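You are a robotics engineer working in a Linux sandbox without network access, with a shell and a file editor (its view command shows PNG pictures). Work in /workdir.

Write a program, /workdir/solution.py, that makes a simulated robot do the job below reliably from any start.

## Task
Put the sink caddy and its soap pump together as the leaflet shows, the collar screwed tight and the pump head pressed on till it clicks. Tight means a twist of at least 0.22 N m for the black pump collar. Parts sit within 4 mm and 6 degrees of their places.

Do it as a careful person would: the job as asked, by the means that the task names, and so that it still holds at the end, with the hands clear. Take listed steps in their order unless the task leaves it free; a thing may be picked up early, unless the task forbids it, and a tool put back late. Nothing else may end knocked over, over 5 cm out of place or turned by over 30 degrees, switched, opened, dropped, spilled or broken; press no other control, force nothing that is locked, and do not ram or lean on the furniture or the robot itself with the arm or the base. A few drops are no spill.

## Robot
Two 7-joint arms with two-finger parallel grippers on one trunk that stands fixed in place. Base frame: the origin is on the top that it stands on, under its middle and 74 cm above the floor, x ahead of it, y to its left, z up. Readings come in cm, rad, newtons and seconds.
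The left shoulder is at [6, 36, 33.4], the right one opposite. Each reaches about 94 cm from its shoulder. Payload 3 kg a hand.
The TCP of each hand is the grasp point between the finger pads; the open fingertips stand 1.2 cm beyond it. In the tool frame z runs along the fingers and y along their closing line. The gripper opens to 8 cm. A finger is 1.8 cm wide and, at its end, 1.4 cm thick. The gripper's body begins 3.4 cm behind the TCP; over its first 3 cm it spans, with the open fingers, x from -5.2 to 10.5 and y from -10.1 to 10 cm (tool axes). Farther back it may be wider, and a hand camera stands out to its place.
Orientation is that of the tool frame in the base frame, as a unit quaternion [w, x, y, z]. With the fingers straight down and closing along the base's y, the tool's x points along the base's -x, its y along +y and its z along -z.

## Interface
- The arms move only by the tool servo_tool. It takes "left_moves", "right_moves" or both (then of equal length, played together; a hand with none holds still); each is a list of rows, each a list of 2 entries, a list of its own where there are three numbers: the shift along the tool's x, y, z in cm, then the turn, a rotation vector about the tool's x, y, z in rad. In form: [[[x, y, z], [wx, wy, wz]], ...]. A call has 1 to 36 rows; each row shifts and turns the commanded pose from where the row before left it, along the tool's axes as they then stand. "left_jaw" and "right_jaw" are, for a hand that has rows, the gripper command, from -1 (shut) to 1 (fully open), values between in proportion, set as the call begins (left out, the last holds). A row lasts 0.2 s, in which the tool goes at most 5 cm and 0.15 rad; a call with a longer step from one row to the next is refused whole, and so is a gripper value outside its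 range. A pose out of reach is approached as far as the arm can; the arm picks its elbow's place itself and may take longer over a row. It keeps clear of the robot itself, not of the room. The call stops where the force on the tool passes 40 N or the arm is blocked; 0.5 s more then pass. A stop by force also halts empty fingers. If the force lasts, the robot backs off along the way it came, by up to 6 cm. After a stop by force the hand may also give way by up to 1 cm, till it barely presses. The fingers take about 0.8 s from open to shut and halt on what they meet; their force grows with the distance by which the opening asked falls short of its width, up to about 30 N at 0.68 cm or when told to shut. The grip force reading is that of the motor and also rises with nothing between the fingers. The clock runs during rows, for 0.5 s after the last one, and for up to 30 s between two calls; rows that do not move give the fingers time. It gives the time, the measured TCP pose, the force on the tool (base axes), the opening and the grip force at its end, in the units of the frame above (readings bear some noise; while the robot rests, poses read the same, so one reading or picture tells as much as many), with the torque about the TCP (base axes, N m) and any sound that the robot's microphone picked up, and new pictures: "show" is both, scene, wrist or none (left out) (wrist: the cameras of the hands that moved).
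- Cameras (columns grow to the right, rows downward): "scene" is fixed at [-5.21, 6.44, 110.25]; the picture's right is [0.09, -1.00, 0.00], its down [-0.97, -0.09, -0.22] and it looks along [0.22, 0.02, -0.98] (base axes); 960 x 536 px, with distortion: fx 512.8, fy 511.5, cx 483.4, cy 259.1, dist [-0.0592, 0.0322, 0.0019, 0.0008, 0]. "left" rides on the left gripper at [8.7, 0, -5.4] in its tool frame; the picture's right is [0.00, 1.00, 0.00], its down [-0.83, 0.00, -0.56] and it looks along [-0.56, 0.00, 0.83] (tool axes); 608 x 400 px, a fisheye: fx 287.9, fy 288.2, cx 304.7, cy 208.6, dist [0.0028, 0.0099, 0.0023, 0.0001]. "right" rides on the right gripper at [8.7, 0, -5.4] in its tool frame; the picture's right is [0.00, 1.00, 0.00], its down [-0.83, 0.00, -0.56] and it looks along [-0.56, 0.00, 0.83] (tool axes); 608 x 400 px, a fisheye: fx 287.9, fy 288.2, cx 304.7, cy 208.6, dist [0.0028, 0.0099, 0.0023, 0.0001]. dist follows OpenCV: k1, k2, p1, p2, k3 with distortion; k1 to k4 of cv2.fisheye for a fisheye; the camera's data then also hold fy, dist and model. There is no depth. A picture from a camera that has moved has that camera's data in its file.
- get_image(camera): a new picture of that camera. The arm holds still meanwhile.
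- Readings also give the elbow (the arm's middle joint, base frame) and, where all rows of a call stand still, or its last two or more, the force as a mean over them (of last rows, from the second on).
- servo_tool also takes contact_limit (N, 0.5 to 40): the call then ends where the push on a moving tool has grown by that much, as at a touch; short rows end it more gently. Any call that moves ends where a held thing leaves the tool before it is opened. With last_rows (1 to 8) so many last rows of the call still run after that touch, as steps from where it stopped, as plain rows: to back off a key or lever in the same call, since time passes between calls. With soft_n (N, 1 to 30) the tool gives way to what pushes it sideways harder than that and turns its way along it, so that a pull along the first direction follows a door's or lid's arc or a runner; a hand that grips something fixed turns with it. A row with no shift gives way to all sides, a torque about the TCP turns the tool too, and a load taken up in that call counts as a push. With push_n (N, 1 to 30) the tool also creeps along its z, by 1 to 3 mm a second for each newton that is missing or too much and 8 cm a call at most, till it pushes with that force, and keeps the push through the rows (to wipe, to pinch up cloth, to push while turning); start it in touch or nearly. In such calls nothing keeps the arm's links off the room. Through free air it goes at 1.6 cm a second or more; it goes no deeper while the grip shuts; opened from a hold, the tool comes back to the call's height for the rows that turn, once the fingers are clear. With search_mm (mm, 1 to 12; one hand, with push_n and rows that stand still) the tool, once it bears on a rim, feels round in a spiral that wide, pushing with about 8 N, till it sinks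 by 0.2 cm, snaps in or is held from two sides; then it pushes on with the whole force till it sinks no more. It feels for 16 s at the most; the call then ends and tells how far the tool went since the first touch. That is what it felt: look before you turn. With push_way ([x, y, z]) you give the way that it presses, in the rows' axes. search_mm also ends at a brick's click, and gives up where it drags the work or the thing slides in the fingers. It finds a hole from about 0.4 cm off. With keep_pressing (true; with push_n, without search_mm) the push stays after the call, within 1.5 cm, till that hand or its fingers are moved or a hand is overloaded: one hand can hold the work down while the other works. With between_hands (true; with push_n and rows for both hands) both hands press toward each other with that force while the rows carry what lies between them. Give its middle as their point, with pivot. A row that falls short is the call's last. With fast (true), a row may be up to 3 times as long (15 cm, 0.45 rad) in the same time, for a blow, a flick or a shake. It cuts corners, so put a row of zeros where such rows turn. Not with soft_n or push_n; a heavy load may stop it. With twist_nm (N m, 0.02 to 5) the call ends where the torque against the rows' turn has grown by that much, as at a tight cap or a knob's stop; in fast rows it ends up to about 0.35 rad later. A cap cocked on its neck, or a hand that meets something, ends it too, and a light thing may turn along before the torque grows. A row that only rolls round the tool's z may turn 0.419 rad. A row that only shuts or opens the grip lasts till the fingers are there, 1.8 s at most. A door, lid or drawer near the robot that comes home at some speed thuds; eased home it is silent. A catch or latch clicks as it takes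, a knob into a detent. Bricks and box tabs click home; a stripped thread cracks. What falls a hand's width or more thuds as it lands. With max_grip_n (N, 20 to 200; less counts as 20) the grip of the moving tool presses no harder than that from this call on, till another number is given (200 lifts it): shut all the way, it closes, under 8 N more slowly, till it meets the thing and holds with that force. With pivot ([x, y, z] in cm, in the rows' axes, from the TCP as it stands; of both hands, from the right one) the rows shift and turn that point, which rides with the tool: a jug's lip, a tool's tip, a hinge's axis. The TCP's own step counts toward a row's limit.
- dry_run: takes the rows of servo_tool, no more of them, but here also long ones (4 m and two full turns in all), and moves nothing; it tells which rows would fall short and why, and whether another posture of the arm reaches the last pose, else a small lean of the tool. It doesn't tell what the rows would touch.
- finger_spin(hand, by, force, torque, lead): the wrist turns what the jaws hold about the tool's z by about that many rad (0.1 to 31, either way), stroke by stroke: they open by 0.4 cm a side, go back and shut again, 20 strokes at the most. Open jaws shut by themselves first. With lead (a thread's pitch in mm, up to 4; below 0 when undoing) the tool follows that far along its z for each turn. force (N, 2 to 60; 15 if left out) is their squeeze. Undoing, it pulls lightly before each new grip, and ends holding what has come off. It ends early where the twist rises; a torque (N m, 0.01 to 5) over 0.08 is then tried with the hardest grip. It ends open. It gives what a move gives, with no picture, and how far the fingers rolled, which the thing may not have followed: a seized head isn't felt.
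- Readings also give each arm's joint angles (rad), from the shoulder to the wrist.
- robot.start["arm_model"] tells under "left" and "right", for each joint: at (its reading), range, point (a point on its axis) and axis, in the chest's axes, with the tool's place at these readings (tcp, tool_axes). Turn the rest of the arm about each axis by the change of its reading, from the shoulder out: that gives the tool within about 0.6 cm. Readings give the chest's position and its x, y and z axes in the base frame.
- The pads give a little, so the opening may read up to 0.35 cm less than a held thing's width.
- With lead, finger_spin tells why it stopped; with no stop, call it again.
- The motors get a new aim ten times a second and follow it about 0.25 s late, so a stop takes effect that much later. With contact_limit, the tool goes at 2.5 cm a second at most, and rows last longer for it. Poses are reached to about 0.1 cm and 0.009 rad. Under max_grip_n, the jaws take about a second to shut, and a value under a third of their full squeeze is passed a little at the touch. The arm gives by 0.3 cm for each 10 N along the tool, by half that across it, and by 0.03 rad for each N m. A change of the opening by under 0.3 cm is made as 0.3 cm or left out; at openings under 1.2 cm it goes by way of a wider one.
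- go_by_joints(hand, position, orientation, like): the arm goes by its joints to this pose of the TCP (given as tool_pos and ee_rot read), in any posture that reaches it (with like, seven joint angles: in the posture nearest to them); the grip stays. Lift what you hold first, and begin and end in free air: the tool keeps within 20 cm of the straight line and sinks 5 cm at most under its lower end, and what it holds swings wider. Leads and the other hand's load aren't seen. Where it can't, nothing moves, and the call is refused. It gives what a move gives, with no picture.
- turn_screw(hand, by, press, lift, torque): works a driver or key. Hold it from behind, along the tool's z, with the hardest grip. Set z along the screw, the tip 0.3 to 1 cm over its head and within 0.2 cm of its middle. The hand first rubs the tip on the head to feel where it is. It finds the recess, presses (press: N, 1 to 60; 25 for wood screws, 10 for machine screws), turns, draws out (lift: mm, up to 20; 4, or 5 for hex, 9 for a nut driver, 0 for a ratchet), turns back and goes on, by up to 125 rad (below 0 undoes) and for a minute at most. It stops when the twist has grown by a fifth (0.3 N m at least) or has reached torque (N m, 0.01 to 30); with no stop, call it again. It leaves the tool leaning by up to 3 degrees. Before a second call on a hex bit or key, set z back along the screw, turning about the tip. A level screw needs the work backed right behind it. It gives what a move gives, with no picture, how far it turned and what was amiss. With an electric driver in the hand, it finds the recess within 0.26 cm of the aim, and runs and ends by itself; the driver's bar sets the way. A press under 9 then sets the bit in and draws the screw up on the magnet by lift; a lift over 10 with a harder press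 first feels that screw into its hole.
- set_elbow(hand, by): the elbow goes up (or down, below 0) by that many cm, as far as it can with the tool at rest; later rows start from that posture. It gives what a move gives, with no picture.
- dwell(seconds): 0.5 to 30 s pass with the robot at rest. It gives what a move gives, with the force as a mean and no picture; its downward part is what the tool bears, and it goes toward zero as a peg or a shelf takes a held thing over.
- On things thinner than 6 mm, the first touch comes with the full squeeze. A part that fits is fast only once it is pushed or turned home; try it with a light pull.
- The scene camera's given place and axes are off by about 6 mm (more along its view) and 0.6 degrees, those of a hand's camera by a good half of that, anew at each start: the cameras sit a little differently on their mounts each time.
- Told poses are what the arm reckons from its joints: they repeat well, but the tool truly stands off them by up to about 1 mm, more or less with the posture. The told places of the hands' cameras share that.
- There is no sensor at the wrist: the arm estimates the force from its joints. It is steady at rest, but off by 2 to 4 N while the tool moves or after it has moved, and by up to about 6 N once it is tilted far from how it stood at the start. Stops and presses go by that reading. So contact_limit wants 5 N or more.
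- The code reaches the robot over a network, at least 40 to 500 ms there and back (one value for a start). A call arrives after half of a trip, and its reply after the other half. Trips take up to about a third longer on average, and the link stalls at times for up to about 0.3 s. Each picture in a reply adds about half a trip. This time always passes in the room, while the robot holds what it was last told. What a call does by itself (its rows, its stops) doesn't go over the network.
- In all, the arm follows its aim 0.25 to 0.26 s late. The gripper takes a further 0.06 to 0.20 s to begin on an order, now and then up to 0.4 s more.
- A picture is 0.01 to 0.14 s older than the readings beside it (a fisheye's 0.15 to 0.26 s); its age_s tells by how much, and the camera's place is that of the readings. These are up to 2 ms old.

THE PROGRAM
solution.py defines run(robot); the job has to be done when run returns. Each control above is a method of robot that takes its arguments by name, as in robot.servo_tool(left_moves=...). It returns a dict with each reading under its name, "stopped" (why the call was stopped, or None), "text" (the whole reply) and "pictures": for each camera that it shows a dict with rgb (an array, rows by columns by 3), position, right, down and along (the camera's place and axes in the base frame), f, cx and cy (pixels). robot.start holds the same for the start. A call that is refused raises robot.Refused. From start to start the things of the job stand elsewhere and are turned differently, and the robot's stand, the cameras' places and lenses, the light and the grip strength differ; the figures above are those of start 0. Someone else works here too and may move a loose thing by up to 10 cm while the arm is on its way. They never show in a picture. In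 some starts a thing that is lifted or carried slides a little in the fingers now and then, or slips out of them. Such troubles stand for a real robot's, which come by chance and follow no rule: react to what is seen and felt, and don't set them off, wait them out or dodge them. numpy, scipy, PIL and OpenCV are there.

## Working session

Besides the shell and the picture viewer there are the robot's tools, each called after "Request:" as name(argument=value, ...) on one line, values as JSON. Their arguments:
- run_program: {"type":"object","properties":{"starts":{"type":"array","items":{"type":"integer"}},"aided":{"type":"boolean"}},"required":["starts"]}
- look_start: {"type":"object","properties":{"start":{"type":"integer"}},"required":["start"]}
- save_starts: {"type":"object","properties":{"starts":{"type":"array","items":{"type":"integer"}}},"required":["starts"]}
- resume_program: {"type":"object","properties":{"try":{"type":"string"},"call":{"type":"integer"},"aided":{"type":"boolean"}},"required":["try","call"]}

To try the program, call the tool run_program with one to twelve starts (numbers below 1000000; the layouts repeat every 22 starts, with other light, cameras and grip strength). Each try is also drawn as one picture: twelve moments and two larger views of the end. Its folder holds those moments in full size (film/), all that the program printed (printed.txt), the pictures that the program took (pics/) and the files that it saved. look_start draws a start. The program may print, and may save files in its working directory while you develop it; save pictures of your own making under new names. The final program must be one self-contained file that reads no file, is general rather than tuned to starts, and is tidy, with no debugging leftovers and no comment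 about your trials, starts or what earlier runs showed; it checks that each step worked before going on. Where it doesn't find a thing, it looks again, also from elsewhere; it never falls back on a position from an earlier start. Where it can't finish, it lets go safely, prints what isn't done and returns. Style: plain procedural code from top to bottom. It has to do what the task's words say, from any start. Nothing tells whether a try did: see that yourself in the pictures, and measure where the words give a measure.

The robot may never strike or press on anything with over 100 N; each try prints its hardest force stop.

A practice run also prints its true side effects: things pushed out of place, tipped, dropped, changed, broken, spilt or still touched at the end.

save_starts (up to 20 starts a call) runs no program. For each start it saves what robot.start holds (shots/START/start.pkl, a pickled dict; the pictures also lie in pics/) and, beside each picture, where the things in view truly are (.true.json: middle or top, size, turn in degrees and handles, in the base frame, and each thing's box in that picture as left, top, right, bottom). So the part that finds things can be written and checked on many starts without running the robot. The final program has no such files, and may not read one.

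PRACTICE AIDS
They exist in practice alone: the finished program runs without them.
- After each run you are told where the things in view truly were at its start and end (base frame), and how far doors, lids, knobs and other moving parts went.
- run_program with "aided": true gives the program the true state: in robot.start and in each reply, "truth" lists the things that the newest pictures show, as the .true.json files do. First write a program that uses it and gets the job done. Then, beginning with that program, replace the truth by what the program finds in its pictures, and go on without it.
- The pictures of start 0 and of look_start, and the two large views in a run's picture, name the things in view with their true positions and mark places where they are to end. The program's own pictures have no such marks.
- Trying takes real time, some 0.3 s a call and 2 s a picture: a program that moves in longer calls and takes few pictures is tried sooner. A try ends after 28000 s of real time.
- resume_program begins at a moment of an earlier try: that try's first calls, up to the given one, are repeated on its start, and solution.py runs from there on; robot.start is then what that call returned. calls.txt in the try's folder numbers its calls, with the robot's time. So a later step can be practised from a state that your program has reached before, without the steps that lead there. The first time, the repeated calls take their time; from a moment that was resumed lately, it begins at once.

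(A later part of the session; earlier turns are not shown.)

```bash
cd /workdir; cat src/50_arm* src/65_watch* src/70_plan*
```

```text
# ---------------------------------------------------------------- the arms' reach and room

def make_arm(hand, reply):
    """The arm's joints, and a row of balls (link, middle, radius) that covers its links."""
    model = reply['arm_model'][hand]
    chest = shift(reply['chest position'])
    chest[:3, :3] = np.transpose(reply['chest axes'])
    point, axis = moved(chest, model['point']), unit(np.array(model['axis']) @ chest[:3, :3].T)
    tool = shift(model['tcp'])
    tool[:3, :3] = Rotation.from_matrix(np.transpose(model['tool_axes'])).as_matrix()
    tool = chest @ tool
    shoulder, elbow, wrist = point[0], point[3], point[4]
    upper = unit(point[2] - shoulder)
    fore = axis[4] * np.sign(axis[4] @ (wrist - elbow))
    balls = [(0, shoulder - Z * down, radius) for down, radius in ((28, 7.2), (20, 6.8), (12, 6.8))]
    balls += [(0, shoulder - Z * 28 - X * 7, 10.0)]
    balls += [(1, shoulder + axis[1] * side, 6.6) for side in (-6.5, 0, 6.5)]
    balls += [(2, shoulder + upper * out, 6.6) for out in (10, 17, 24)]
    balls += [(3, elbow + axis[3] * side, 6.2) for side in (-5.5, 0, 5.5)]
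    balls += [(4, wrist - fore * back, 6.2) for back in (32, 25)]
    balls += [(5, wrist - fore * back + axis[5] * side, radius)
              for back, radius in ((17, 4.6), (9, 4.6), (0, 5.2)) for side in (-6.5, 0, 6.5)]
    balls += [(6, moved(tool, -Z * back), radius) for back, radius in ((13, 4.6), (17, 4.6), (21, 5.0), (26, 4.8))]
    balls += [(7, moved(tool, [0, side, -back]), 4.0) for side in (-7, -2.5, 2.5, 7) for back in (6.5, 11)]
    balls += [(7, moved(tool, middle), 2.6) for middle in ([8.7, 0, -5.4], [0, 4, -1], [0, -4, -1], [0, 0, -1])]
    link, middle, radius = (np.array(column) for column in zip(*balls))
    low, high = np.transpose(model['range'])
    return Record(at=np.array(model['at']), point=point, axis=axis, tool=tool, low=low, high=high,
                  link=link, middle=middle, radius=radius, rest=np.array([0, -0.6, 0, 2.5, 0, 1.24, -0.3]))


def link_poses(hand, joints):
    """For rows of joint angles, how each of the eight links has moved."""
    arm = world.arms[hand]
    angle = (np.atleast_2d(joints) - arm.at)[..., None, None]
    cross = np.cross(np.eye(3)[None], arm.axis[:, None])
    steps = np.tile(np.eye(4), (len(angle), 8, 1, 1))
    steps[:, 1:, :3, :3] = np.eye(3) + np.sin(angle) * cross + (1 - np.cos(angle)) * (cross @ cross)
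    steps[:, 1:, :3, 3] = arm.point - (steps[:, 1:, :3, :3] @ arm.point[..., None])[..., 0]
    for link in range(2, 8):
        steps[:, link] = steps[:, link - 1] @ steps[:, link]
    return steps


def tool_poses(hand, joints):
    return link_poses(hand, joints)[:, 7] @ world.arms[hand].tool


def ball_places(hand, joints):
    arm = world.arms[hand]
    links = link_poses(hand, joints)[:, arm.link]
    return (links[..., :3, :3] @ arm.middle[..., None])[..., 0] + links[..., :3, 3]


def solve_joints(hand, goals, seeds, rounds=60, ease=0.0):
    """Joint angles for each goal from its seed, and whether they reach it; ease pulls off the joints' limits."""
    arm = world.arms[hand]
    joints = np.array(np.broadcast_to(seeds, (len(goals), 7)), float)
    for done in range(rounds + 1):
        links = link_poses(hand, joints)
        tool = links[:, 7] @ arm.tool
        miss = np.hstack([(goals[:, :3, 3] - tool[:, :3, 3]) / 30, turn_of(goals @ np.swapaxes(tool * (np.arange(4) < 3), 1, 2))])
        if done == rounds:
            return joints, np.linalg.norm(miss, axis=1) < 0.004
        axis = (links[:, :7, :3, :3] @ arm.axis[..., None])[..., 0]
        point = (links[:, :7, :3, :3] @ arm.point[..., None])[..., 0] + links[:, :7, :3, 3]
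        rates = np.swapaxes(np.concatenate([np.cross(axis, tool[:, None, :3, 3] - point) / 30, axis], axis=2), 1, 2)
        pull = np.exp((arm.low - joints) / 0.15) - np.exp((joints - arm.high) / 0.15)
        pull = pull * ease * (done < rounds - 12)
        rest = miss - (rates @ pull[..., None])[..., 0]
        square = rates @ np.swapaxes(rates, 1, 2) + np.eye(6) * 0.002
        step = pull + (np.swapaxes(rates, 1, 2) @ np.linalg.solve(square, rest[..., None]))[..., 0]
        step *= np.minimum(1, 0.4 / (np.abs(step).max(axis=1, keepdims=True) + 1e-9))
        joints = np.clip(joints + step, arm.low + 0.02, arm.high - 0.02)


@cache
def hand_boxes(gap):
    """Middles and half sizes of boxes, in the tool's axes, that cover the hand with a little to spare."""
    boxes = [((-2.6, -10.5, -10), (2.6, 10.5, -3.15)), ((-3.4, -6, -10), (3.4, 6, -5.5)),
             ((-4.7, -9.3, -15), (4.7, 9.3, -9.8)), ((-1.5, -10.5, -13), (1.5, 10.5, -9.8)),
             ((-5.5, -2.2, -8.5), (-2, 2.2, -3.8)), ((6.5, -2.0, -7.8), (10.8, 2.0, -3.3)), ((2, -1, -10.3), (7.5, 1, -5.7))]
    for side in (-1, 1):
        boxes += [((-0.95, side * gap / 2, -0.8), (0.95, side * (gap / 2 + 1.45), 1.2)),
                  ((-1.1, side * (gap / 2 + 0.3), -2.0), (1.1, side * (gap / 2 + 2.2), -0.8)),
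                  ((-1.2, side * (gap / 2 + 0.6), -3.4), (1.2, side * (gap / 2 + 2.7), -2.0))]
    boxes = np.array(boxes, float)
    return boxes.mean(axis=1), np.abs(boxes[:, 1] - boxes[:, 0]) / 2


def box_corners(middles, halves):
    signs = np.array([[x, y, z] for x in (-1, 1) for y in (-1, 1) for z in (-1, 1)])
    return (middles[:, None] + halves[:, None] * signs).reshape(-1, 3)


def obstacles(skip=(), above=-1.0):
    """Points on all the known things, but those in skip."""
    clouds = [moved(pose_of(t), t.shape.cloud) for t in world.things.values() if t.name not in skip]
    points = np.concatenate(clouds + [[[0, 0, 500]]])
    return cKDTree(points[points[:, 2] > above])


def wall_room(points):
    """The distance to the walls, the wall shelf, what stands on the next table and, till it is found, where the leaflet may be."""
    x, y, z = np.moveaxis(points - world.origin, -1, 0)
    leaflet = np.max([0.8 * (16 - x) + 0.6 * z, np.abs(y) - 34, z - 26.5], axis=0) + 100 * ('leaflet' in world.things)
    return np.min([40 - x, 59.5 - y, np.maximum(13 - x, 76 - z), np.maximum(y + 61, z - 30), leaflet], axis=0)


def foot_room(tools):
    """The room between the hand and the zones that the robot keeps free round its arms' feet."""
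    points = np.array([[7.6, 0, -7.4], [-2.3, 0, -5.4], [0, 7.3, -5.6], [0, -7.3, -5.6], [0, 3.7, -5.6], [0, -3.7, -5.6]])
    points = points @ np.swapaxes(tools[:, :3, :3], 1, 2) + tools[:, None, :3, 3]
    points[..., 2] -= np.clip(points[..., 2], 8, 13.5)
    return np.min([np.linalg.norm(points - world.arms[hand].point[0] * [1.02, 0.99, 0], axis=2) for hand in HANDS], axis=(0, 2)) - 13.35


def box_room(points, gap):
    """The least distance of points, given in the tool's axes, from the hand."""
    x, y, z = points.T.astype(np.float32)
    near = np.flatnonzero((np.abs(x - 2.6) < 12.2) & (np.abs(y) < 14.5) & (np.abs(z + 6.9) < 12.1))
    if len(near) == 0:
        return 4.0
    middles, halves = np.float32(hand_boxes(gap))
    out = [np.abs(values[near] - middles[:, k, None]) - halves[:, k, None] for k, values in enumerate((x, y, z))]
    inside = np.maximum(np.maximum(out[0], out[1]), out[2]).min()
    return float(inside if inside < 0 else np.sqrt(sum(np.maximum(side, 0) ** 2 for side in out).min()))


def hand_room(tools, gap, tree, load=None):
    """The free room, up to 4 cm, round the hand and the points it carries, for each tool pose."""
    tools = np.asarray(tools)
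    corners = box_corners(*hand_boxes(gap))
    hull = np.vstack([[[0, -5, -8], [0, 5, -8], [5, 0, -6], [0, 0, -2]], corners, np.zeros((0, 3)) if load is None else load])
    hull = hull @ np.swapaxes(tools[:, :3, :3], 1, 2) + tools[:, None, :3, 3]
    room = np.minimum(hull[..., 2] - world.floor, wall_room(hull) - 1).min(axis=1).clip(None, foot_room(tools).clip(None, 4))
    close = (tree.query(hull[:, :4], distance_upper_bound=14)[0] < [14, 14, 11, 11.5]).any(axis=1)
    points = tree.data[((tree.data > hull.min(axis=(0, 1)) - 4) & (tree.data < hull.max(axis=(0, 1)) + 4)).all(axis=1)]
    for i in np.flatnonzero(close & (room > -1)):
        room[i] = min(room[i], box_room((points - tools[i, :3, 3]) @ tools[i, :3, :3], gap))
    if load is not None:
        room = np.minimum(room, tree.query(hull[:, -len(load):], distance_upper_bound=4.2)[0].min(axis=1) - 0.2)
    return room


def arms_apart(hand, balls, others):
    """The room between the arm's balls and the other arm in any of its postures."""
    arm, other = world.arms[hand], world.arms[OTHER[hand]]
    theirs = ball_places(OTHER[hand], others)
    apart = cdist(balls[:, arm.link > 1].reshape(-1, 3), theirs.reshape(-1, 3)) - np.tile(other.radius, len(theirs))
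    return (apart.min(axis=1).reshape(len(balls), -1) - arm.radius[arm.link > 1]).min(axis=1) - 1.5


def arm_room(hand, joints, tree, others=None):
    """The free room round the arm's links, for each row of joint angles; others are the other arm's angles."""
    arm = world.arms[hand]
    balls = ball_places(hand, joints)
    links, swinging = (arm.link > 1) & (arm.link < 7), arm.link > 1
    room = np.minimum(wall_room(balls) - 1.5, balls[..., 2] - 0.5 - world.floor)
    room = np.minimum(room, np.minimum(tree.query(balls, distance_upper_bound=14)[0], 14) - 0.5)
    room = (room - arm.radius)[:, links].min(axis=1)
    mast = np.hypot(balls[..., 0] + 1, balls[..., 1]) - np.where(balls[..., 2] < 25, 7.5, 4.5) - arm.radius
    apart = arms_apart(hand, balls, joints_now(OTHER[hand]) if others is None else others)
    outer, inner = arm.link >= 5, arm.link <= 1
    folded = np.linalg.norm(balls[:, outer, None] - balls[:, None, inner], axis=3) - arm.radius[inner]
    folded -= (arm.radius + np.where(arm.link == 6, 2.0, 1.0))[outer, None]
    return np.min([room, mast[:, swinging].min(axis=1), apart, folded.min(axis=(1, 2))], axis=0)


def posture_cost(hand, joints):
    """Low for postures that are far from the joints' limits and free to move every way."""
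    arm = world.arms[hand]
    margin = np.minimum(joints - arm.low, arm.high - joints)
    links = link_poses(hand, joints)
    axis = (links[:, :7, :3, :3] @ arm.axis[..., None])[..., 0]
    point = (links[:, :7, :3, :3] @ arm.point[..., None])[..., 0] + links[:, :7, :3, 3]
    rates = np.concatenate([np.cross(axis, (links[:, 7] @ arm.tool)[:, None, :3, 3] - point) / 30, axis], axis=2)
    freedom = np.linalg.svd(rates, compute_uv=False)[:, -1]
    return (3 * np.exp(-margin / 0.12).sum(axis=1) + 3 * np.exp(-freedom / 0.08)
            + 0.15 * (joints[:, [2, 4]] ** 2).sum(axis=1))


def postures(hand, chains, tree, others=None):
    """For each chain of nearby tool poses, the best joint angles along it and their cost (inf: out of reach)."""
    arm, now = world.arms[hand], joints_now(hand)
    chains = np.asarray(chains)
    seeds = np.array([now, [0, 0, 0, 2.3, 0, 0.8, 0]] + [np.array(seed) * [side, 1, side, 1, side, 1, 1] for side in (-1, 1) for seed in (
        [-0.2, 0.35, 0, 2.85, 2.55, -0.05, 0], [-0.4, 0.3, 0, 2.8, 1.5, 0, 0], [-0.8, 0.3, 1, 2.3, 0, 0.7, 0],
        [-0.9, 0.8, 1.2, 2.0, -1.2, 0.9, 0])])
    goals = np.repeat(chains, len(seeds), axis=0)
    joints = np.tile(seeds, (len(chains), 1))
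    fresh = np.arange(len(joints)) % len(seeds) > 0
    bearing = np.arctan2(*(goals[:, 0, 1::-1, 3] - arm.point[0, 1::-1]).T) * arm.axis[0, 2]
    joints[fresh, 0] += bearing[fresh]
    roll = turn_of(inverse(tool_poses(hand, joints)) @ goals[:, 0])[:, 2] * np.sign(arm.axis[6] @ arm.tool[:3, 2])
    centre = (arm.low[6] + arm.high[6]) / 2
    joints[fresh, 6] = (centre + (joints[:, 6] + roll - centre + np.pi) % (2 * np.pi) - np.pi)[fresh]
    cost, route = np.zeros(len(joints)), []
    for k in range(chains.shape[1]):
        good = np.isfinite(cost)
        joints = joints.copy()
        if good.any():
            joints[good], reached = solve_joints(hand, goals[good, k], joints[good], 14 if k else 50, 0 if k else 0.25)
            room = arm_room(hand, joints[good], tree, others)
            here = posture_cost(hand, joints[good]) + 1.5 * np.exp(-room / 2)
            if k:
                here += 3 * np.maximum(np.abs(joints - route[-1])[good].max(axis=1) - 0.5, 0)
            cost[good] = np.where(reached & (room > 0), np.maximum(cost[good], here), np.inf)
        route.append(joints)
    cost += 0.04 * np.abs(route[0] - now).sum(axis=1)
    best = cost.reshape(len(chains), -1).argmin(axis=1) + np.arange(len(chains)) * len(seeds)
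    return np.stack(route, axis=1)[best], cost[best]


# ---------------------------------------------------------------- choosing where to look from

def imagined_view(hand, tool, joints):
    other = OTHER[hand]
    return variant(world.samples[hand], tools={hand: tool, other: tool_now(other)},
                   balls={hand: ball_places(hand, joints)[0], other: ball_places(other, joints_now(other))[0]},
                   boxes={hand: hand_boxes(8), other: hand_boxes(gap_now(other))})


def share_seen(view, point, things):
    """How much of a small cloud round the point these things and the robot leave in view."""
    toward = unit(camera_pose(view)[:3, 3] - point)
    return in_sight(point + toward * 1.5 + np.vstack([np.eye(3), -np.eye(3), [[0, 0, 0]]]) * 0.8, view, things).mean()


def watch(hand, point, cost_of, distances=(17, 21, 26, 32), ignore=(), others=None, content=1.8):
    """Bring the hand's camera to see the point; cost_of rates rays from the camera to the point."""
    lens = world.mounts[hand] @ world.lenses[hand]
    blockers = [t for t in world.things.values() if t.name not in ignore]
    tree = obstacles()
    rays = np.array([turn([-down * DEG, side * DEG, 0])[:3, 2] for side in (0, -30, 30) for down in (0, -18, 18)])
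    spots = moved(lens, (rays[:, None] * np.array(distances)[:, None]).reshape(-1, 3))
    tools = [shift(point) @ fingers_down(yaw * DEG, pitch * DEG) @ shift(-spot)
             for yaw in range(0, 360, 15) for pitch in range(-45, 46, 15) for spot in spots]
    tools = np.array([tool_now(hand)] + tools)
    cameras = tools @ lens
    rays = point - cameras[:, :3, 3]
    costs = (cost_of(unit(rays)) + np.linalg.norm(rays, axis=1) / 7 + 1.5 * angle_between(rays, cameras[:, :3, 2]) ** 2
             + 0.5 * lean_cost(tools) + 2 * ramp(tools[:, 2, 3], 12, 4) + shun(hand, tools))
    others = joints_now(OTHER[hand]) if others is None else others
    set_jaws(hand, 8)
    if costs[0] < costs.min() + content and share_seen(imagined_view(hand, tools[0], joints_now(hand)), point, blockers) > 0.8:
        if arms_apart(hand, ball_places(hand, joints_now(hand)), others)[0] > 0:
            return
    order = 1 + np.argsort(costs[1:] + world.random.random(len(costs) - 1) * 0.6)[:1500]
    theirs = ball_places(OTHER[hand], others).reshape(-1, 3)
    order = order[cdist(tools[order, :3, 3] - tools[order, :3, 2] * 7, theirs).min(axis=1) > 12]
    best = Record(cost=np.inf)
    for batch in np.array_split(order, max(1, len(order) // 60)):
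        if len(batch) == 0 or costs[batch].min() + 1.0 > best.cost:
            break
        batch = batch[hand_room(tools[batch], 8, tree) > 2]
        if len(batch) == 0:
            continue
        routes, extra = postures(hand, tools[batch, None], tree, others)
        for k in np.argsort(extra + costs[batch]):
            cost = extra[k] + costs[batch[k]]
            if cost < best.cost:
                cost += 8 * (1 - share_seen(imagined_view(hand, tools[batch[k]], routes[k, 0]), point, blockers))
            if cost < best.cost:
                best = Record(cost=cost, tool=tools[batch[k]], joints=routes[k, 0])
    if not np.isfinite(best.cost):
        raise Trouble(f'the {hand} camera finds no place to look from')
    note('watch', hand, best.cost, best.tool[:3, 3], best.joints)  # DEV
    travel(hand, best.tool, best.joints)


def glance(hand, point, cost_of, **options):
    """A list with the view of the point, or an empty one if the camera can't get there."""
    for _ in range(2):
        try:
            watch(hand, point, cost_of, **options)
            return [take_view(hand)]
        except Trouble as trouble:
            note('no glance:', trouble)  # DEV
            if 'stopped' in str(trouble):
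                raise
    return []


def from_bearing(bearing, slope):
    """A cost for rays that do not run toward this bearing and downward by this slope."""
    wanted = moved(turn(Z * bearing * DEG) @ turn(Y * slope * DEG), X)
    return lambda rays: 10 * angle_between(rays, wanted) ** 2


def from_afresh(views, point):
    """A cost for rays that run much like those of these views."""
    before = [point - camera_pose(view)[:3, 3] for view in views]
    return lambda rays: 6 * (np.arcsin(-rays[:, 2]) - 0.95) ** 2 + sum(6 * np.exp(-(angle_between(rays, ray) / 0.7) ** 2) for ray in before)


def from_aside(ray):
    """A cost for rays that tell little more than this one does of a level shift."""
    blind = unit(ray * [1, 1, 0])
    return lambda rays: 7 * (rays @ blind) ** 2 + 4 * (np.arcsin(-rays[:, 2]) - 0.5) ** 2


def from_front(slope):
    """A cost for rays that do not show a post from the front and a little from the right."""
    return lambda rays: from_bearing(15, slope)(rays) + 20 * np.maximum(0.1 - rays[:, 1], 0)


# ---------------------------------------------------------------- choosing grips

# For each kind: the turns about its axis that look alike, and its grips, the better ones first (bearing, width between
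# the pads, the point between them). With its spare grips a thing can only be moved to where it is easier to take.
HOLDS = {
    'bottle': (4, [(0, 5.6, Z * z) for z in (8.2, 6.5, 5.0)]),
    'barrel': (24, [(0, 2.18, Z * z) for z in (11.68, 11.9)]),
    'ball': (24, [(0, 1.4, Z * 0.85)]),
    'spring': (24, [(0, 1.45, Z * z) for z in (2.05, 1.75)]),
    'plunger': (24, [(0, 0.9, Z * z) for z in (3.7, 3.1)]),
    'collar': (24, [(0, 3.75, Z * z) for z in (2.05, 1.6)]),
    'head': (1, [(side + swing, 2.6, Z * 1.3) for swing in (0, 20, -20, 38, -38) for side in (0, 180)]),
    'post': (2, [(bearing, 1.4, Z * z) for z in (9.8, 11.2, 6.5) for bearing in (90, 0)]),
    'rail': (24, [(0, 1.75, Z * 19.45)]),
    'cup': (24, [(0, 5.6, Z * 3.4)]),
    'grid': (2, [(90, 5.6, (0, y, 1.2)) for y in (0, 1.8, -1.8, 3.2, -3.2)]),
    'brush': (24, [(0, 3.34, Z * 6.4)]),
    'stone': (2, [(90, 3.8, (0, y, 1.6)) for y in (0, 1.6, -1.6)])}
SPARE_GRIPS = {
    'bottle': [(0, 5.6, Z * 2.5), (0, 2.95, Z * 11)],
    'barrel': [(0, 2.18, Z * 8.5), (0, 0.73, Z * 5)],
    'plunger': [(0, 1.44, Z * 0.5)],
    'head': [(side, 6.25, (-1.81, 0, 1.45)) for side in (90, 270)] + [(side, 0.7, (x, 0, 1.72)) for x in (-2.7, -3.6) for side in (0, 180)],
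    'post': [(bearing, 1.4, Z * 3) for bearing in (90, 0)],
    'rail': [(0, 0.98, Z * z) for z in (11, 7, 15)],
    'cup': [(0, 5.6, Z * 2)],
    'grid': [(90, 5.6, (0, y, 1.55)) for y in (0, 1.8, -1.8, 3.4, -3.4)],
    'brush': [(0, 4.66, Z * 3.3)],
    'stone': [(0, 6.2, (x, 0, 1.6)) for x in (0, 0.9, -0.9)] + [(90, 3.8, (0, 0, 1.3))]}
BACK_OFF = 7.0


def alike(thing):
    """The turns after which the thing looks the same."""
    count, middle = HOLDS[thing.kind][0], thing.shape.middle
    turns = [turn(Z * 2 * np.pi * k / count) for k in range(count)]
    tips = {'ball': np.arange(-45, 46, 15) * DEG, 'spring': (0, np.pi), 'stone': (0, np.pi)}.get(thing.kind, (0,))
    return np.array([one @ turn_about(middle, Y * tip) for tip in tips for one in turns])


def grips(thing, tight, spare):
    """Ways to hold the thing: the tool's pose in its axes, the width between the pads and a cost.

    For tight places the fingers open less, and the angles are drawn afresh from between the usual ones."""
    count, usual = HOLDS[thing.kind]
    found = []
    for rank, (bearing, width, point) in enumerate(usual + SPARE_GRIPS.get(thing.kind, []) * spare):
        free = count > 4 or (thing.kind == 'head' and width > 2)
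        for pitch in (0, 0, 0)[:1 + 2 * tight] if thing.kind == 'ball' else range(-105, 106, 15):
            for across, deep in ((0, 0.5), (0, 0.85), (0.55, 0.85), (-0.55, 0.85)):
                swing, tip = world.random.uniform(-7.5, 7.5, 2) * tight
                pose = shift(point) @ fingers_down((bearing + swing * free) * DEG, (pitch + tip) * DEG) @ shift(-across, 0, -deep)
                if box_room(moved(inverse(pose), thing.shape.cloud), width + 0.25) > 0:
                    found.append(Record(pose=pose, width=width, open=min(8, width + (0.8 if tight else 1.6)),
                                        cost=min(0.4, 1.6 / len(usual)) * rank + 1.2 * (deep - 0.5) + abs(across)))
    return found


def lean_cost(tools):
    """Upright hands are the easiest to place."""
    return 1.1 * angle_between(tools[..., :3, 2], -Z) ** 2


def best_chain(hand, chains, costs, tree, most=16):
    """Of these chains of tool poses, the one that costs least with its arm's posture: number, joints and cost."""
    order = np.argsort(costs)[:np.isfinite(costs).sum()][:most]
    if len(order) == 0:
        return Record(cost=np.inf)
    routes, extra = postures(hand, chains[order], tree, world.arms[OTHER[hand]].rest)
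    extra += costs[order] + shun(hand, chains[order, 0])
    return Record(number=order[extra.argmin()], joints=routes[extra.argmin()], cost=extra.min(), chain=chains[order[extra.argmin()]])


def shun(hand, tools):
    """A cost for poses like those at which this hand has met trouble."""
    cost = np.zeros(len(tools))
    for other, tool in world.troubles:
        apart = np.linalg.norm(tools[:, :3, 3] - tool[:3, 3], axis=1) / 8 + np.linalg.norm(turn_of(tools @ inverse(tool)), axis=1) / 0.6
        cost += 4 * np.exp(-apart ** 2) * (other == hand)
    return cost


def chain_costs(chains, gap, scene):
    """What it costs the hand to pass these chains of poses; the second of each is the tightest."""
    costs = lean_cost(chains[:, 1])
    for k in (1, 0, *range(2, chains.shape[1])):
        free = np.flatnonzero(np.isfinite(costs))
        if len(free):
            costs[free[hand_room(chains[free, k], gap, scene.all) < (0.07 if k == 1 else 0.3)]] = np.inf
    for k in np.flatnonzero(np.isfinite(costs)):
        costs[k] += 2.5 * np.exp(-box_room(moved(inverse(chains[k, 1]), scene.others.data), gap) / 0.6)
    return costs


def make_scene(skip, close=()):
    return Record(all=obstacles(skip), others=obstacles([*skip, *close], BOARD_TOP + 0.1))


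def pick_options(thing, grip, scene):
    tools = thing.pose @ alike(thing) @ grip.pose
    lift = shift(Z * (7.5 if thing.kind == 'barrel' else 5))
    chains = np.stack([tools @ shift(-Z * BACK_OFF), tools, lift @ tools, tools @ shift(-Z * 2.5)], axis=1)
    return chains, chain_costs(chains, grip.open, scene)


def place_options(thing, grip, seat, scene):
    """The chains of tool poses that set the thing into the seat; it is let go early where the fingers need it."""
    poses = seat.pose @ alike(thing)
    for early in np.arange(0, seat.early + 0.01, 0.2):
        tools = shift(-seat.way * early) @ poses @ grip.pose
        chains = np.stack([shift(-seat.way * (seat.depth + 3)) @ poses @ grip.pose, tools, tools @ shift(-Z * BACK_OFF), tools @ shift(-Z * 2.5)], axis=1)
        costs = chain_costs(chains, min(8, grip.width + 1.0), scene) + early + 1.2 * (tools[:, :3, 0] @ Y) ** 2
        if np.isfinite(costs).any():
            break
    return chains, costs


def make_seat(pose, depth, on=(), way=-Z, early=0.0):
    """Where a thing is to go: it comes along way, and is depth cm from its pose when it enters the things it is set on."""
    return Record(pose=pose, depth=depth, on=on, way=np.asarray(way, float), early=early)


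def plan_move(thing, seat, hands, tries=3, spare=False, tight=False):
    """The best hand and grip to take the thing to the seat (None: there is none); the first hand is preferred."""
    there, here = make_scene([thing.name], seat.on), make_scene([thing.name])
    turns, options = alike(thing), []
    for grip in grips(thing, tight, spare):
        least = lean_cost(thing.pose @ turns @ grip.pose).min() + lean_cost(seat.pose @ turns @ grip.pose).min()
        options.append((grip.cost + least, len(options), grip))
    best, patience = None, 8
    for least, _, grip in sorted(options):
        if best and (1.5 * least + 1.2 > best.cost or patience <= 0) or least > 8:
            break
        pick_chains, pick_costs = pick_options(thing, grip, here)
        if not np.isfinite(pick_costs.min()):
            continue
        place_chains, place_costs = place_options(thing, grip, seat, there)
        for rank, hand in enumerate(hands):
            cost = grip.cost + 2.0 * rank
            if not cost + pick_costs.min() + place_costs.min() + 0.7 < (best.cost if best else np.inf):
                continue
            pick = best_chain(hand, pick_chains, pick_costs, here.all)
            place = best_chain(hand, place_chains, place_costs, there.all) if np.isfinite(pick.cost) else pick
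            cost += pick.cost + place.cost
            patience -= bool(best)
            if cost < (best.cost if best else np.inf):
                best = Record(hand=hand, grip=grip, cost=cost, pick=pick, turn=turns[pick.number], place=place)
    return best if best or tries == 1 else plan_move(thing, seat, hands, tries - 1, spare, True)


def plan_touch(chains, gap, name, costs=0.0):
    """The best hand, and the best of these chains of poses, to work on the named thing with the jaws open by gap (None: there is none)."""
    chains = np.concatenate([chains[:, :1] @ shift(-Z * 6), chains], axis=1)
    costs = costs + chain_costs(chains, gap, make_scene([name]))
    ways = [variant(best_chain(hand, chains, costs, obstacles(), 48), hand=hand, gap=gap) for hand in HANDS]
    best = min(ways, key=lambda way: way.cost + 0.03 * np.linalg.norm((tool_now(way.hand) - chains[0, 0])[:3, 3]))
    return best if np.isfinite(best.cost) else None


def plan_push(thing, goal, way, far, heights, gap):
    """How the foremost finger, with its tip at one of these heights, goes by far along the way and so pushes the thing to the goal."""
    points, middle, side = moved(goal, thing.shape.cloud), moved(goal, thing.shape.weight), np.cross(Z, way)
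    strip = points[(np.abs((points - middle) @ side) < 0.45) & (points[:, 2] < min(points[:, 2].max() - 0.2, max(heights) + 1.2))]
    back = middle + way * ((points - middle) @ way).min()
    leans = [turn(Z * about * DEG)[:3, 0] * lean * DEG for about in range(0, 360, 45) for lean in ((10,) if gap else (10, 20, 27, 35, 45))]
    chains, costs = [], []
    for lean, yaw, height, aside in product([Z * 0] + leans, (90, 270) if gap else (0, 90, 180, 270), heights, (0, 0.7, -0.7)):
        tool = turn(Z * np.arctan2(way[1], way[0])) @ turn(lean) @ fingers_down(yaw * DEG)
        across = np.sign(tool[:3, 1] @ way) * (gap / 2 + np.array([0, 1.45])) if gap else (-1.45, 1.45)
        corners = moved(tool, [[x, y, 1.2] for x in (-0.95, 0.95) for y in across])
        tool = shift((back - corners.mean(axis=0)) * [1, 1, 0] + Z * (height - corners[:, 2].min()) + side * aside - way * 3) @ tool
        if foot_room(tool[None])[0] < -3 or moved(tool, box_corners(*hand_boxes(gap)))[:, 2].min() < 0:
            continue
        for _ in range(6):
            tool = shift(way * min(4, box_room(moved(inverse(tool), points), gap))) @ tool
        if box_room(moved(inverse(tool), points), gap) > -0.05 and box_room(moved(inverse(tool), strip), gap) < 0.25:
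            chains.append([shift(-way * far * part) @ tool for part in (1, 0.5, 0)])
            facing = np.abs(way @ tool[:3, :2]).max()
            costs.append(1.5 * abs(aside) + height - heights[0] + 4 * np.arccos(min(1, facing)))
    return plan_touch(np.array(chains), gap, thing.name, np.array(costs)) if chains else None
```

```bash
cd /workdir; cat src/80_handle* src/85_places*
```

```text
# ---------------------------------------------------------------- picking up and setting in

def grip_of(thing):
    """How the thing is held now."""
    return Record(pose=inverse(thing.pose), width=thing.width)


def matched(thing, pose):
    """Of the poses in which the thing looks as it does in this one, the one that is turned least from how it is now."""
    now, count = pose_of(thing), HOLDS[thing.kind][0]
    if thing.kind == 'ball':
        return shift(moved(pose, thing.shape.middle) - middle_of(thing)) @ now
    if count <= 4:
        return min(pose @ alike(thing), key=lambda other: np.linalg.norm(turn_of(other @ inverse(now))))
    pose = min(pose @ alike(thing)[::count], key=lambda other: angle_between(other[:3, 2], now[:3, 2]))
    now = turn(turn_between(now[:3, 2], pose[:3, 2])) @ now
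    return shift((pose - now)[:3, 3]) @ now


def farthest(thing, one, other):
    """How far the thing's points are apart, at most, in two poses."""
    points = thing.shape.middle[None] if thing.kind == 'ball' else thing.rough.cloud
    return np.linalg.norm(moved(one, points) - moved(other, points), axis=1).max()


def onto(thing, pose):
    """The tool's pose that puts the held thing there."""
    return matched(thing, pose) @ inverse(thing.pose)


def best_shift(thing, views, reach):
    """The level shift, within reach, that lays the thing's outline best on the views' edges."""
    offsets = square(reach, 0.1)
    scores = stroke_share(thing, views, offsets, with_neighbours([thing])) * (1 - 0.2 * np.linalg.norm(offsets, axis=1) / reach)
    return shift(offsets[scores.argmax()])


def confirm(thing, views):
    """Fit the thing in these views of it; it has to be about where it was thought to be.

    The ball mirrors the bare table, so that its outline may be too faint to improve on what is known."""
    prepare(thing, views)
    before, fits = thing.pose, [(0.3 * (thing.kind == 'ball'), thing.pose)]
    spread = [0.4, 0.4, 0.06, 0.02, 0.02, 0.001 if HOLDS[thing.kind][0] > 4 and abs(thing.pose[2, 2]) > 0.7 else 0.1]
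    for thing.pose, reaches, handicap in ((before, (8, 5, 3, 2, 1.5), 0), (best_shift(thing, views, 0.7) @ before, (3, 2, 1.5), 0.1)):
        adjust([thing], views, [loosen_thing(thing, spread)] + nudges(views, STEADY), reaches)
        fits.append((edge_support(thing, views)[0] - handicap, thing.pose))
    thing.pose = max(fits, key=lambda entry: entry[0])[1]
    if thing.kind == 'post':
        find_hole(thing, views, 25)
    seen = belief(thing, views)
    dev_fit('confirm', [thing], views, None, seen, thing.belief, np.array([fit[0] for fit in fits]))  # DEV
    if seen < (0.12 if thing.kind == 'ball' else np.clip(0.55 * thing.belief, 0.2, 0.38)):
        thing.pose, thing.belief = before, 0.0
        raise Trouble(f'the {thing.name} is not where it was')
    if farthest(thing, thing.pose, before) > 1:
        raise Trouble(f'the {thing.name} lies differently')


def pick(thing, plan):
    """Take the thing as planned and lift it."""
    hand, grip, views = plan.hand, plan.grip, []
    thing.pose = thing.pose @ plan.turn
    make_way(hand, plan.pick.joints)
    set_jaws(hand, max(grip.open, gap_now(hand)))
    travel(hand, plan.pick.chain[0], plan.pick.joints[0])
    set_jaws(hand, grip.open)
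    for back in (2.5, 0):
        views.append(take_view(hand))
        confirm(thing, views[-2:])
        glide(hand, [thing.pose @ grip.pose @ shift(-Z * back)], 0.8 if back else 0.4, contact_limit=9)
    set_jaws(hand, 0)
    note('gripped', thing.name, gap_now(hand), grip.width, force_now(hand))  # DEV
    if abs(gap_now(hand) - grip.width + 0.12) > 0.35:
        set_jaws(hand, grip.open)
        world.troubles.append((hand, world.aims[hand]))
        thing.belief = 0.0
        raise Trouble(f'the {thing.name} was not gripped')
    off = inverse(tool_now(hand)) @ thing.pose @ grip.pose
    thing.pose = shift(off[:3, 3] * [1, 0, 1]) @ turn(turn_of(off) * Y) @ inverse(grip.pose)
    thing.hand, thing.width, thing.taken, thing.awkward = hand, gap_now(hand) + 0.12, thing.pose, False
    lift = plan.pick.chain[2] @ inverse(plan.pick.chain[1])
    glide(hand, [shift(Z * 1.0) @ world.aims[hand], lift @ world.aims[hand]])
    check_held(thing)


def check_held(thing):
    if gap_now(thing.hand) < thing.width - 0.6:
        raise Trouble(f'the {thing.name} slipped out')


def in_hand_spread(thing):
    return [0.1, 0.04, 0.1, 0.015, 0.06, 0.06 if thing.kind == 'head' else 0.015]


def possible_slides(thing, views):
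    """Shifts after which the thing is still between the pads, but for those that these views could hardly show."""
    slides = square(1.8, 0.15)[:, [0, 2, 1]]
    points = moved(thing.taken, thing.shape.cloud)
    touching = points[np.abs(points[:, 1]) > thing.width / 2 - 0.15][:, ::2]
    ray = unit(world.lenses[thing.hand][:3, 3])
    possible = np.abs(slides @ ray) < 1.6 * np.abs(slides @ np.cross(ray, Y)) + (0.8 if len(views) > 1 else 0.05)
    if len(touching):
        possible &= cdist(-slides[:, ::2], touching - [0, 0.2], 'chebyshev').min(axis=1) < 0.8
    return np.vstack([np.zeros(3), slides[possible]])


def fit_in_hand(thing, views, angles):
    """Fit the held thing from the likeliest of its slides and of these turns between the pads."""
    tool, free, slides, tries = tool_now(thing.hand), variant(thing, hand=None), possible_slides(thing, views), []
    prepare(free, views)
    for angle in angles:
        free.pose = tool @ turn(Y * angle) @ thing.taken
        scores = stroke_share(free, views, slides @ tool[:3, :3].T, with_neighbours([free]))
        scores *= (1 - 0.05 * np.linalg.norm(slides, axis=1) - 0.2 * abs(angle))
        tries.append((scores.max(), shift(slides[scores.argmax()]) @ turn(Y * angle) @ thing.taken))
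    fits, starts = [], [thing.taken]
    for pose in [thing.pose] + [pose for _, pose in sorted(tries, key=lambda entry: -entry[0])[:2]]:
        if all(farthest(thing, pose, other) > 0.3 for other in starts):
            starts.append(pose)
    for thing.pose in starts:
        adjust([thing], views, [loosen_thing(thing, in_hand_spread(thing))], (5, 3, 2))
        change = thing.pose @ inverse(thing.taken)
        handicap = 0.07 + 0.03 * np.linalg.norm(change[:3, 3]) + 0.3 * min(0.5, abs(turn_of(change)[1]))
        fits.append((np.mean([edge_support(thing, [view])[0] for view in views]) - handicap * bool(fits), thing.pose))
    thing.pose = max(fits, key=lambda entry: entry[0])[1]
    note('in hand', thing.name, edge_support(thing, views)[0], *[(round(s, 2), moved(p, thing.shape.middle) - moved(thing.taken, thing.shape.middle), round(turn_of(p @ inverse(thing.taken))[1] / DEG)) for s, p in fits])  # DEV
    return edge_support(thing, views)[0]


def find_in_hand(thing, views):
    """Find how the thing sits between the fingers, where it may have slid or turned since it was taken."""
    check_held(thing)
    step = min(0.14, 0.7 / thing.shape.radius)
    support = fit_in_hand(thing, views, [0] if thing.kind == 'ball' else np.arange(-4, 5) * step)
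    if support < 0.3 and thing.kind != 'ball':
        support = fit_in_hand(thing, views, np.arange(-1.2, 1.2, step))
    if support < 0.24 and world.doubts.count(thing.name) < 2:
        world.doubts.append(thing.name)
        thing.belief = 0.0
        raise Trouble(f'it is not clear how the {thing.name} is held')


def bring(thing, seat_of):
    """Carry the held thing to just before its seat; the arm's postures for setting it in are returned."""
    hand = thing.hand
    for there in (False, True):
        view = take_view(hand)
        find_in_hand(thing, [view])
        if there:
            follow_base([view])
        seat = seat_of(thing.name)
        chains, costs = place_options(thing, grip_of(thing), seat, make_scene([thing.name], seat.on))
        costs += 3 * there * np.linalg.norm(turn_of(chains[:, 0] @ inverse(tool_now(hand))), axis=1)
        place = best_chain(hand, chains, costs, around(hand))
        if not np.isfinite(place.cost):
            thing.awkward = True
            raise Trouble(f'the {thing.name} cannot be set in as it is held')
        make_way(hand, place.joints)
        if there and np.abs(place.joints[0] - joints_now(hand)).max() < 0.6 and np.abs(place.chain[0] - tool_now(hand)).max() < 2.5:
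            glide(hand, [place.chain[0]], contact_limit=9)
        else:
            travel(hand, place.chain[0], place.joints[0])
    return place.joints


def measure(thing, targets, point, views):
    """Fit the held thing and, round the point, the things that it is to go into; these move as one."""
    find_in_hand(thing, views)
    lean = {'post': 0.015, 'base': 0.0005}.get(targets[0].kind, 0.002)
    loose = [loosen(targets, 'pose', point, [0.1, 0.1, 0.02, lean, lean, 0.003]),
             *nudges([view for view in views if view.hand != thing.hand], UNSURE)]
    adjust(targets, views, loose, (10, 6), point)
    adjust([thing, *targets], views, loose + [loosen_thing(thing, in_hand_spread(thing))], (4, 3, 2, 1.5), point)
    dev_fit('both', [thing, *targets], views, point)  # DEV


def line_up(thing, seat_of, gate, postures):
    """Hold the thing just before the gate, in line with it as both hands' cameras see it."""
    hand, observer = thing.hand, OTHER[thing.hand]
    seat = seat_of(thing.name)
    glide(hand, [shift(-seat.way * (gate.depth + 1.1)) @ onto(thing, seat.pose)], 0.6, contact_limit=8)
    point = moved(seat.pose, Z * gate.height) - seat.way * gate.depth
    ray = point - (tool_now(hand) @ world.lenses[hand])[:3, 3]
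    sides = [(from_front(70), 0.5), (from_front(15), 0.5)] if thing.kind == 'rail' else [(from_aside(ray), 1.8)]
    views = [view for cost_of, content in sides
             for view in glance(observer, point, cost_of, ignore=[thing.name, *seat.on], others=postures, content=content)]
    for again in range(4):
        measure(thing, [world.things[name] for name in gate.targets], point, [take_view(hand), *views])
        seat = seat_of(thing.name)
        goal = shift(-seat.way * (gate.depth + 0.5)) @ onto(thing, seat.pose)
        miss = moved(goal @ thing.pose, Z * gate.height) - moved(pose_of(thing), Z * gate.height)
        note('miss', thing.name, miss)  # DEV
        glide(hand, [shift(miss) @ world.aims[hand] if again and thing.kind == 'rail' else goal], 0.3, contact_limit=8)
        if np.linalg.norm(np.cross(miss, seat.way)) < gate.slack:
            return
        views = views[:-1] + [take_view(observer)] if views else []


def slide(thing, seat, depth):
    """Move the held thing on till it is depth cm from its seat, feeling for the hole if it meets a rim; False if it sticks.

    A collar that is nearly down may have caught its thread, and would take the bottle along if it were drawn back."""
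    hand, laid = thing.hand, thing.kind in ('grid', 'stone')
    ahead = (onto(thing, seat.pose) - world.aims[hand])[:3, 3] @ seat.way - depth
    tool = shift(seat.way * ahead) @ world.aims[hand]
    stop = servo(hand, [tool], 0.15 if ahead < 5 else 0.3, contact_limit=7)
    short = (tool - tool_now(hand))[:3, 3] @ seat.way
    note('slid', thing.name, stop, 'short', short, force_now(hand), (tool_now(hand) - tool)[:3, 3])  # DEV
    check_held(thing)
    if short > (0.45 if thing.kind == 'collar' else 0.3) and seat.way[2] < -0.9 and not laid:
        servo(hand, [], still=2, push_n=10, search_mm=4, push_way=(seat.way @ tool_now(hand)[:3, :3]).tolist())
        short = (tool - tool_now(hand))[:3, 3] @ seat.way
        note('searched', world.reply['stopped'], 'short', short, force_now(hand), (tool_now(hand) - tool)[:3, 3], dev_text())  # DEV
        check_held(thing)
    return short < (1.0 if thing.kind == 'collar' else 0.7 if laid else 0.3)


def let_go(thing):
    hand = thing.hand
    thing.hand, thing.pose = None, pose_of(thing)
    set_jaws(hand, min(8, thing.width + 1.0))
    glide(hand, [world.aims[hand] @ shift(-Z * 2), world.aims[hand] @ shift(-Z * BACK_OFF)])


def come_down(way):
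    """Bring the hand to where its work, as planned by plan_touch, begins."""
    if way is None:
        raise Trouble('no hand gets there')
    make_way(way.hand, way.joints)
    travel(way.hand, way.chain[0], way.joints[0])
    set_jaws(way.hand, way.gap)
    glide(way.hand, [way.chain[1]], 0.6, contact_limit=9)
    return way.hand


def push(thing, goal, way, far, *heights):
    """Push the thing to the goal with the fingertips; False if no hand gets at it."""
    plan = min(filter(None, (plan_push(thing, goal, way, far, heights, gap) for gap in (0, 8))), key=lambda plan: plan.cost, default=None)
    if plan:
        hand = come_down(plan)
        thing.pose = goal
        servo(hand, plan.chain[-1:], 0.15, still=2, contact_limit=7)
        note('pushed', thing.name, hand, plan.gap, way, far, plan.chain[-1][:3, 2], world.reply['stopped'], force_now(hand), (tool_now(hand) - plan.chain[-1])[:3, 3])  # DEV
        clear = shift(-way * 0.4) @ world.aims[hand]
        glide(hand, [clear, clear @ shift(-Z * 6)])
    return bool(plan)


def recover():
    """After a trouble: note what has been lost, and draw empty hands back from things."""
    world.floor = world.lowest
    for hand in HANDS:
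        servo(hand, [], still=1)
        for thing in held_by(hand):
            if gap_now(hand) < thing.width - 0.6:
                thing.hand, thing.pose, thing.belief = None, pose_of(thing), 0.0
                set_jaws(hand, min(8, thing.width + 1))
        ways = [world.aims[hand], world.aims[hand] @ shift(-Z * 5), shift(Z * 5) @ world.aims[hand]]
        room = hand_room(ways, gap_now(hand), around(hand), load_of(hand))
        if not held_by(hand) and room[0] < 2 and room[1:].max() > room[0]:
            servo(hand, [ways[1 if room[1] > room[2] - 1 else 2]], 1.0, contact_limit=12)


# ---------------------------------------------------------------- where the leaflet wants the things

# For each thing: what it rests on and where, in the base's axes; how far above that it is let go, how deep it has then
# gone in, and how much sooner it may be let go.
PLACES = {
    'bottle': ('base', (D['bx'], D['by'], 0.63), 0, 1.77, 0.4),
    'barrel': ('bottle', (0, 0, 1.0), 0, 10.6, 0.8),
    'ball': ('barrel', (0, 0, 7.0), 4.8, 0, 0.4),
    'spring': ('barrel', (0, 0, 8.4), 2.3, 1.1, 0.6),
    'plunger': ('barrel', (0, 0, 10.6), 0, 1.2, 0.6),
    'collar': ('barrel', (0, 0, 9.4), 0.9, 4.6, 0.2),
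    'head': ('collar', (0, 0, 4.35), 0, 1.15, 0),
    'post 1': ('base', (D['sx'], D['sy1'], 0.4), 0, 2.0, 0.4),
    'post 2': ('base', (D['sx'], D['sy2'], 0.4), 0, 2.0, 0.4),
    'cup': ('base', (D['cx'], D['cy'], 1.1), 0, 1.3, 0.4),
    'grid': ('base', (D['gx'], D['gy'], 1.86), 0, 0.5, 0.2),
    'stone': ('base', (D['gx'], D['gy'], 3.2), 0, 0.5, 0.2),
    'brush': ('cup', (0, 0, 0.4), 0, 3.6, 0.6)}
RAIL_IN = 18.37
POST_PLAY = 0.65
LAY_ROLL = 33 * DEG


def place_of(name):
    """The pose in which the thing is to end."""
    things = world.things
    if name == 'rail':
        far, near = (moved(things[post].pose, Z * D['oz']) for post in ('post 1', 'post 2'))
        return shift(near + unit(far - near) * (RAIL_IN - D['ow'])) @ turn(turn_between(Z, near - far))
    parent, offset = PLACES[name][:2]
    pose = things['base'].pose.copy()
    pose[:3, 3] = things[parent].pose[:3, 3] + pose[:3, :3] @ offset
    return pose


def seat_of(name):
    """Where and how the thing is let go.

    The rail leaves no room for an upright hand, so grid and stone are laid in aslant; the grid lands on the rims of its
    pocket that a finger can push it in from."""
    place = place_of(name)
    if name == 'rail':
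        return make_seat(place, RAIL_IN, ['post 1', 'post 2'], -place[:3, 2])
    parent, _, lift, depth, early = PLACES[name]
    if name in ('grid', 'stone'):
        half, back, right, up = (D['gw'], 0.65, 0.15, 0.6) if name == 'grid' else (D['ew'], -0.65, 0, -0.1)
        place = place @ shift(-half - back, -right, up) @ turn(-Y * LAY_ROLL) @ shift(half, 0, 0)
    return make_seat(shift(Z * lift) @ place, depth, [parent, 'grid'] if name in CADDY else [parent, *PUMP], early=early)


def setting_hands(name):
    """The hands that may set the thing in, the better one first; the rail's has to leave room for the other's camera."""
    return HANDS if name in PUMP else ('right',) if name == 'rail' else HANDS[::-1]


def gates_of(name):
    """The narrow places on the way in: how far from the seat, which height of the thing enters what, and the slack there."""
    if name == 'rail':
        return [Record(depth=depth, height=0, targets=[post], slack=0.15)
                for depth, post in ((RAIL_IN, 'post 2'), (RAIL_IN - D['sy1'] + D['sy2'], 'post 1'))]
    parent, _, _, depth, _ = PLACES[name]
    height = D['tz'] if name == 'barrel' else 0
    targets = [other for other in world.built if other in PUMP and other not in ('ball', 'spring')] if name in PUMP[1:] else [parent]
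    return [Record(depth=depth - height, height=height, targets=targets, slack=0.25 if name in ('grid', 'stone', 'brush') else 0.12)]


def misfit(thing):
    """How far the thing's middle is from its place, in the base's axes, and by what angle it is turned from it."""
    place = place_of(thing.name)
    offset = (middle_of(thing) - moved(place, thing.shape.middle)) @ world.things['base'].pose[:3, :3]
    return offset, np.linalg.norm(turn_of(matched(thing, place) @ inverse(pose_of(thing))))


def views_of(point, ignore):
    """A view of the point by each hand, from where it is if that will do."""
    views = []
    for hand in sorted(HANDS, key=lambda hand: np.linalg.norm(tool_now(hand)[:3, 3] - point)):
        views += glance(hand, point, from_afresh(views, point), ignore=ignore, content=6)
    return views


def likely_poses(thing, views):
    """Where the thing may have come to rest after it was let go; first of all, at its place."""
    place, (ahead, left) = matched(thing, place_of(thing.name)), world.things['base'].pose[:3, :2].T
    if thing.name == 'grid':
        return [place] + [settle(thing, shift(Z - ahead * back - left * 0.3) @ place) for back in (0, 0.4, 0.8, 1.2, 1.6)]
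    if thing.name == 'stone':
        return [place, best_shift(variant(thing, pose=place), views, 1.4) @ place]
    shifts = {'collar': [Z * 0.45, Z * 0.9], 'head': [Z * 0.8], 'rail': [-left * far for far in (0.4, 0.8, 1.3)]}
    return [place] + [shift(offset) @ place for offset in shifts.get(thing.name, [])]


def end_support(thing, views, height):
    """How well the views bear out the part of the thing that is beyond this height."""
    upper = thing.shape.edges[:, 0, 2] > height
    return edge_support(variant(thing, shape=variant(thing.shape, edges=thing.shape.edges[upper], sharp=thing.shape.sharp[upper])), views)[0]


def fit_at_place(thing):
    """Look at the thing with both hands' cameras and fit it at its place, or as it was let go; returns its misfit.

    Only its knob tells how far the rail is in, and only its top tells the barrel from the bottle's neck."""
    name = thing.name
    top = moved(place_of(name), thing.shape.middle * [1, 1, 1.8])
    views = views_of(top, [name, *seat_of(name).on])
    follow_base(views)
    prepare(thing, views)
    fits, lean = [], min(0.05, 0.15 / thing.shape.radius)
    for thing.pose in likely_poses(thing, views) + [thing.pose]:
        adjust([thing], views, [loosen_thing(thing, [0.2, 0.2, 0.2, lean, lean, 0.06])] + nudges(views, STEADY), (5, 3, 2, 1.5))
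        fits.append(((end_support(thing, views, D['rl'] - 0.1) if name == 'rail' else belief(thing, views)) * (0.92 if fits else 1), thing.pose))
    thing.pose = max(fits, key=lambda entry: entry[0])[1]
    thing.belief = min(belief(thing, views), end_support(thing, views, D['fz1'] + 0.2) - 0.08 if name == 'barrel' else 1)
    dev_fit('after', [thing], views, top, thing.belief, np.array([fit[0] for fit in fits]), *misfit(thing))  # DEV
    return misfit(thing) if thing.belief > 0.25 else (np.full(3, np.inf), np.inf)


def shows_in_bore(view, name):
    """Seen from straight above, the ball lights up the barrel's dark floor, and the spring gilds its wall."""
    barrel = world.things['barrel']
    adjust([barrel], [view], nudges([view], UNSURE), (6, 4, 2), moved(barrel.pose, Z * D['yz']))
    circle = np.array([turn(Z * angle * DEG)[:3, 0] for angle in range(0, 360, 15)])
    image = colour_map(view, 'gold') if name == 'spring' else np.float32(view.image).mean(axis=2)
    middle, floor, wall, coil = (sample(image, project(view, moved(barrel.pose, circle * radius + Z * height)))
                                 for radius, height in ((0.15, 7.7), (0.35, 7.7), (0.73, 10), (0.63, 10.4)))
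    dev_fit('bore', [barrel], [view], moved(barrel.pose, Z * D['yz']), name, float(coil.mean()), float(np.percentile([middle, floor], 25) / (np.median(wall) + 1e-6)), world.heard, size=1.6)  # DEV
    return coil.mean() > 0.2 if name == 'spring' else np.percentile([middle, floor], 25) > 0.5 * np.median(wall)


def in_bore(thing):
    """Whether the ball or the spring is deep in the barrel; if no camera can look into it, no fall may have been heard."""
    mouth, looked = moved(world.things['barrel'].pose, Z * D['yz']), False
    thing.pose, thing.belief = place_of(thing.name), 0.0
    for hand in sorted(HANDS, key=lambda hand: np.linalg.norm(tool_now(hand)[:3, 3] - mouth)):
        for view in glance(hand, mouth, lambda rays: 300 * angle_between(rays, -Z) ** 2, distances=(13, 15), ignore=PUMP, content=0):
            if angle_between(mouth - camera_pose(view)[:3, 3], -Z) < 0.12:
                looked = True
                if shows_in_bore(view, thing.name):
                    return True
        park(hand)
    return not looked and 'thud' not in world.heard


def push_home(thing, offset, angle, first):
    """Push the rail, the grid or the stone the last of the way to its place; False if it needs no push, or none can be given."""
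    place, (ahead, left, _) = matched(thing, place_of(thing.name)), world.things['base'].pose[:3, :3].T
    if np.abs(offset[:2]).max() > 2.5 or abs(offset[2]) > 1 or angle > 0.3:
        return False
    if thing.name == 'rail':
        return offset[1] < -0.2 and push(thing, shift(left * 0.25) @ place, left, 1.1 - offset[1], place[2, 3] - 0.7)
    if thing.name == 'grid':
        if not (first or offset[0] < -0.2 or offset[2] > 0.15 or angle > 2.5 * DEG) or offset[1] > 0.6:
            return False
        pushed = push(thing, shift(left * offset[1]) @ place, ahead, max(-offset[0], 1.5) + 0.5, BASE_TOP + 0.35)
        return push(thing, shift(left * 0.1) @ place, left, max(-offset[1], 0.3) + 0.7, BASE_TOP + 0.35) or pushed
    axis = int(abs(offset[1]) > abs(offset[0]))
    way = (ahead, left)[axis] * -np.sign(offset[axis])
    return abs(offset[axis]) > 0.2 and push(thing, shift(way * abs(offset[axis])) @ thing.pose, way, abs(offset[axis]) + 0.7, place[2, 3] + 0.6)


def in_place(thing):
    """Whether the thing is seen to sit in its place; the collar need not be screwed down yet, nor the head pressed on."""
    if thing.hand or np.linalg.norm(misfit(thing)[0][:2]) > 3:
        return False
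    if thing.name in ('ball', 'spring'):
        return in_bore(thing)
    offset, angle = fit_at_place(thing)
    for again in range(4 if thing.name in ('rail', 'grid', 'stone') else 0):
        if not push_home(thing, offset, angle, not again):
            break
        offset, angle = fit_at_place(thing)
    if thing.name == 'rail':
        return np.linalg.norm(offset) < 1.5
    if thing.name == 'collar':
        return np.linalg.norm(offset[:2]) < 0.4 and -0.3 < offset[2] < 1.9 and angle < 10 * DEG
    if thing.name == 'head':
        return np.linalg.norm(offset[:2]) < 0.45 and -0.4 < offset[2] < 1.1 and angle < 0.6
    return np.linalg.norm(offset[:2]) < (0.33 if thing.name == 'stone' else 0.45) and abs(offset[2]) < 0.35 and angle < 5.5 * DEG
```

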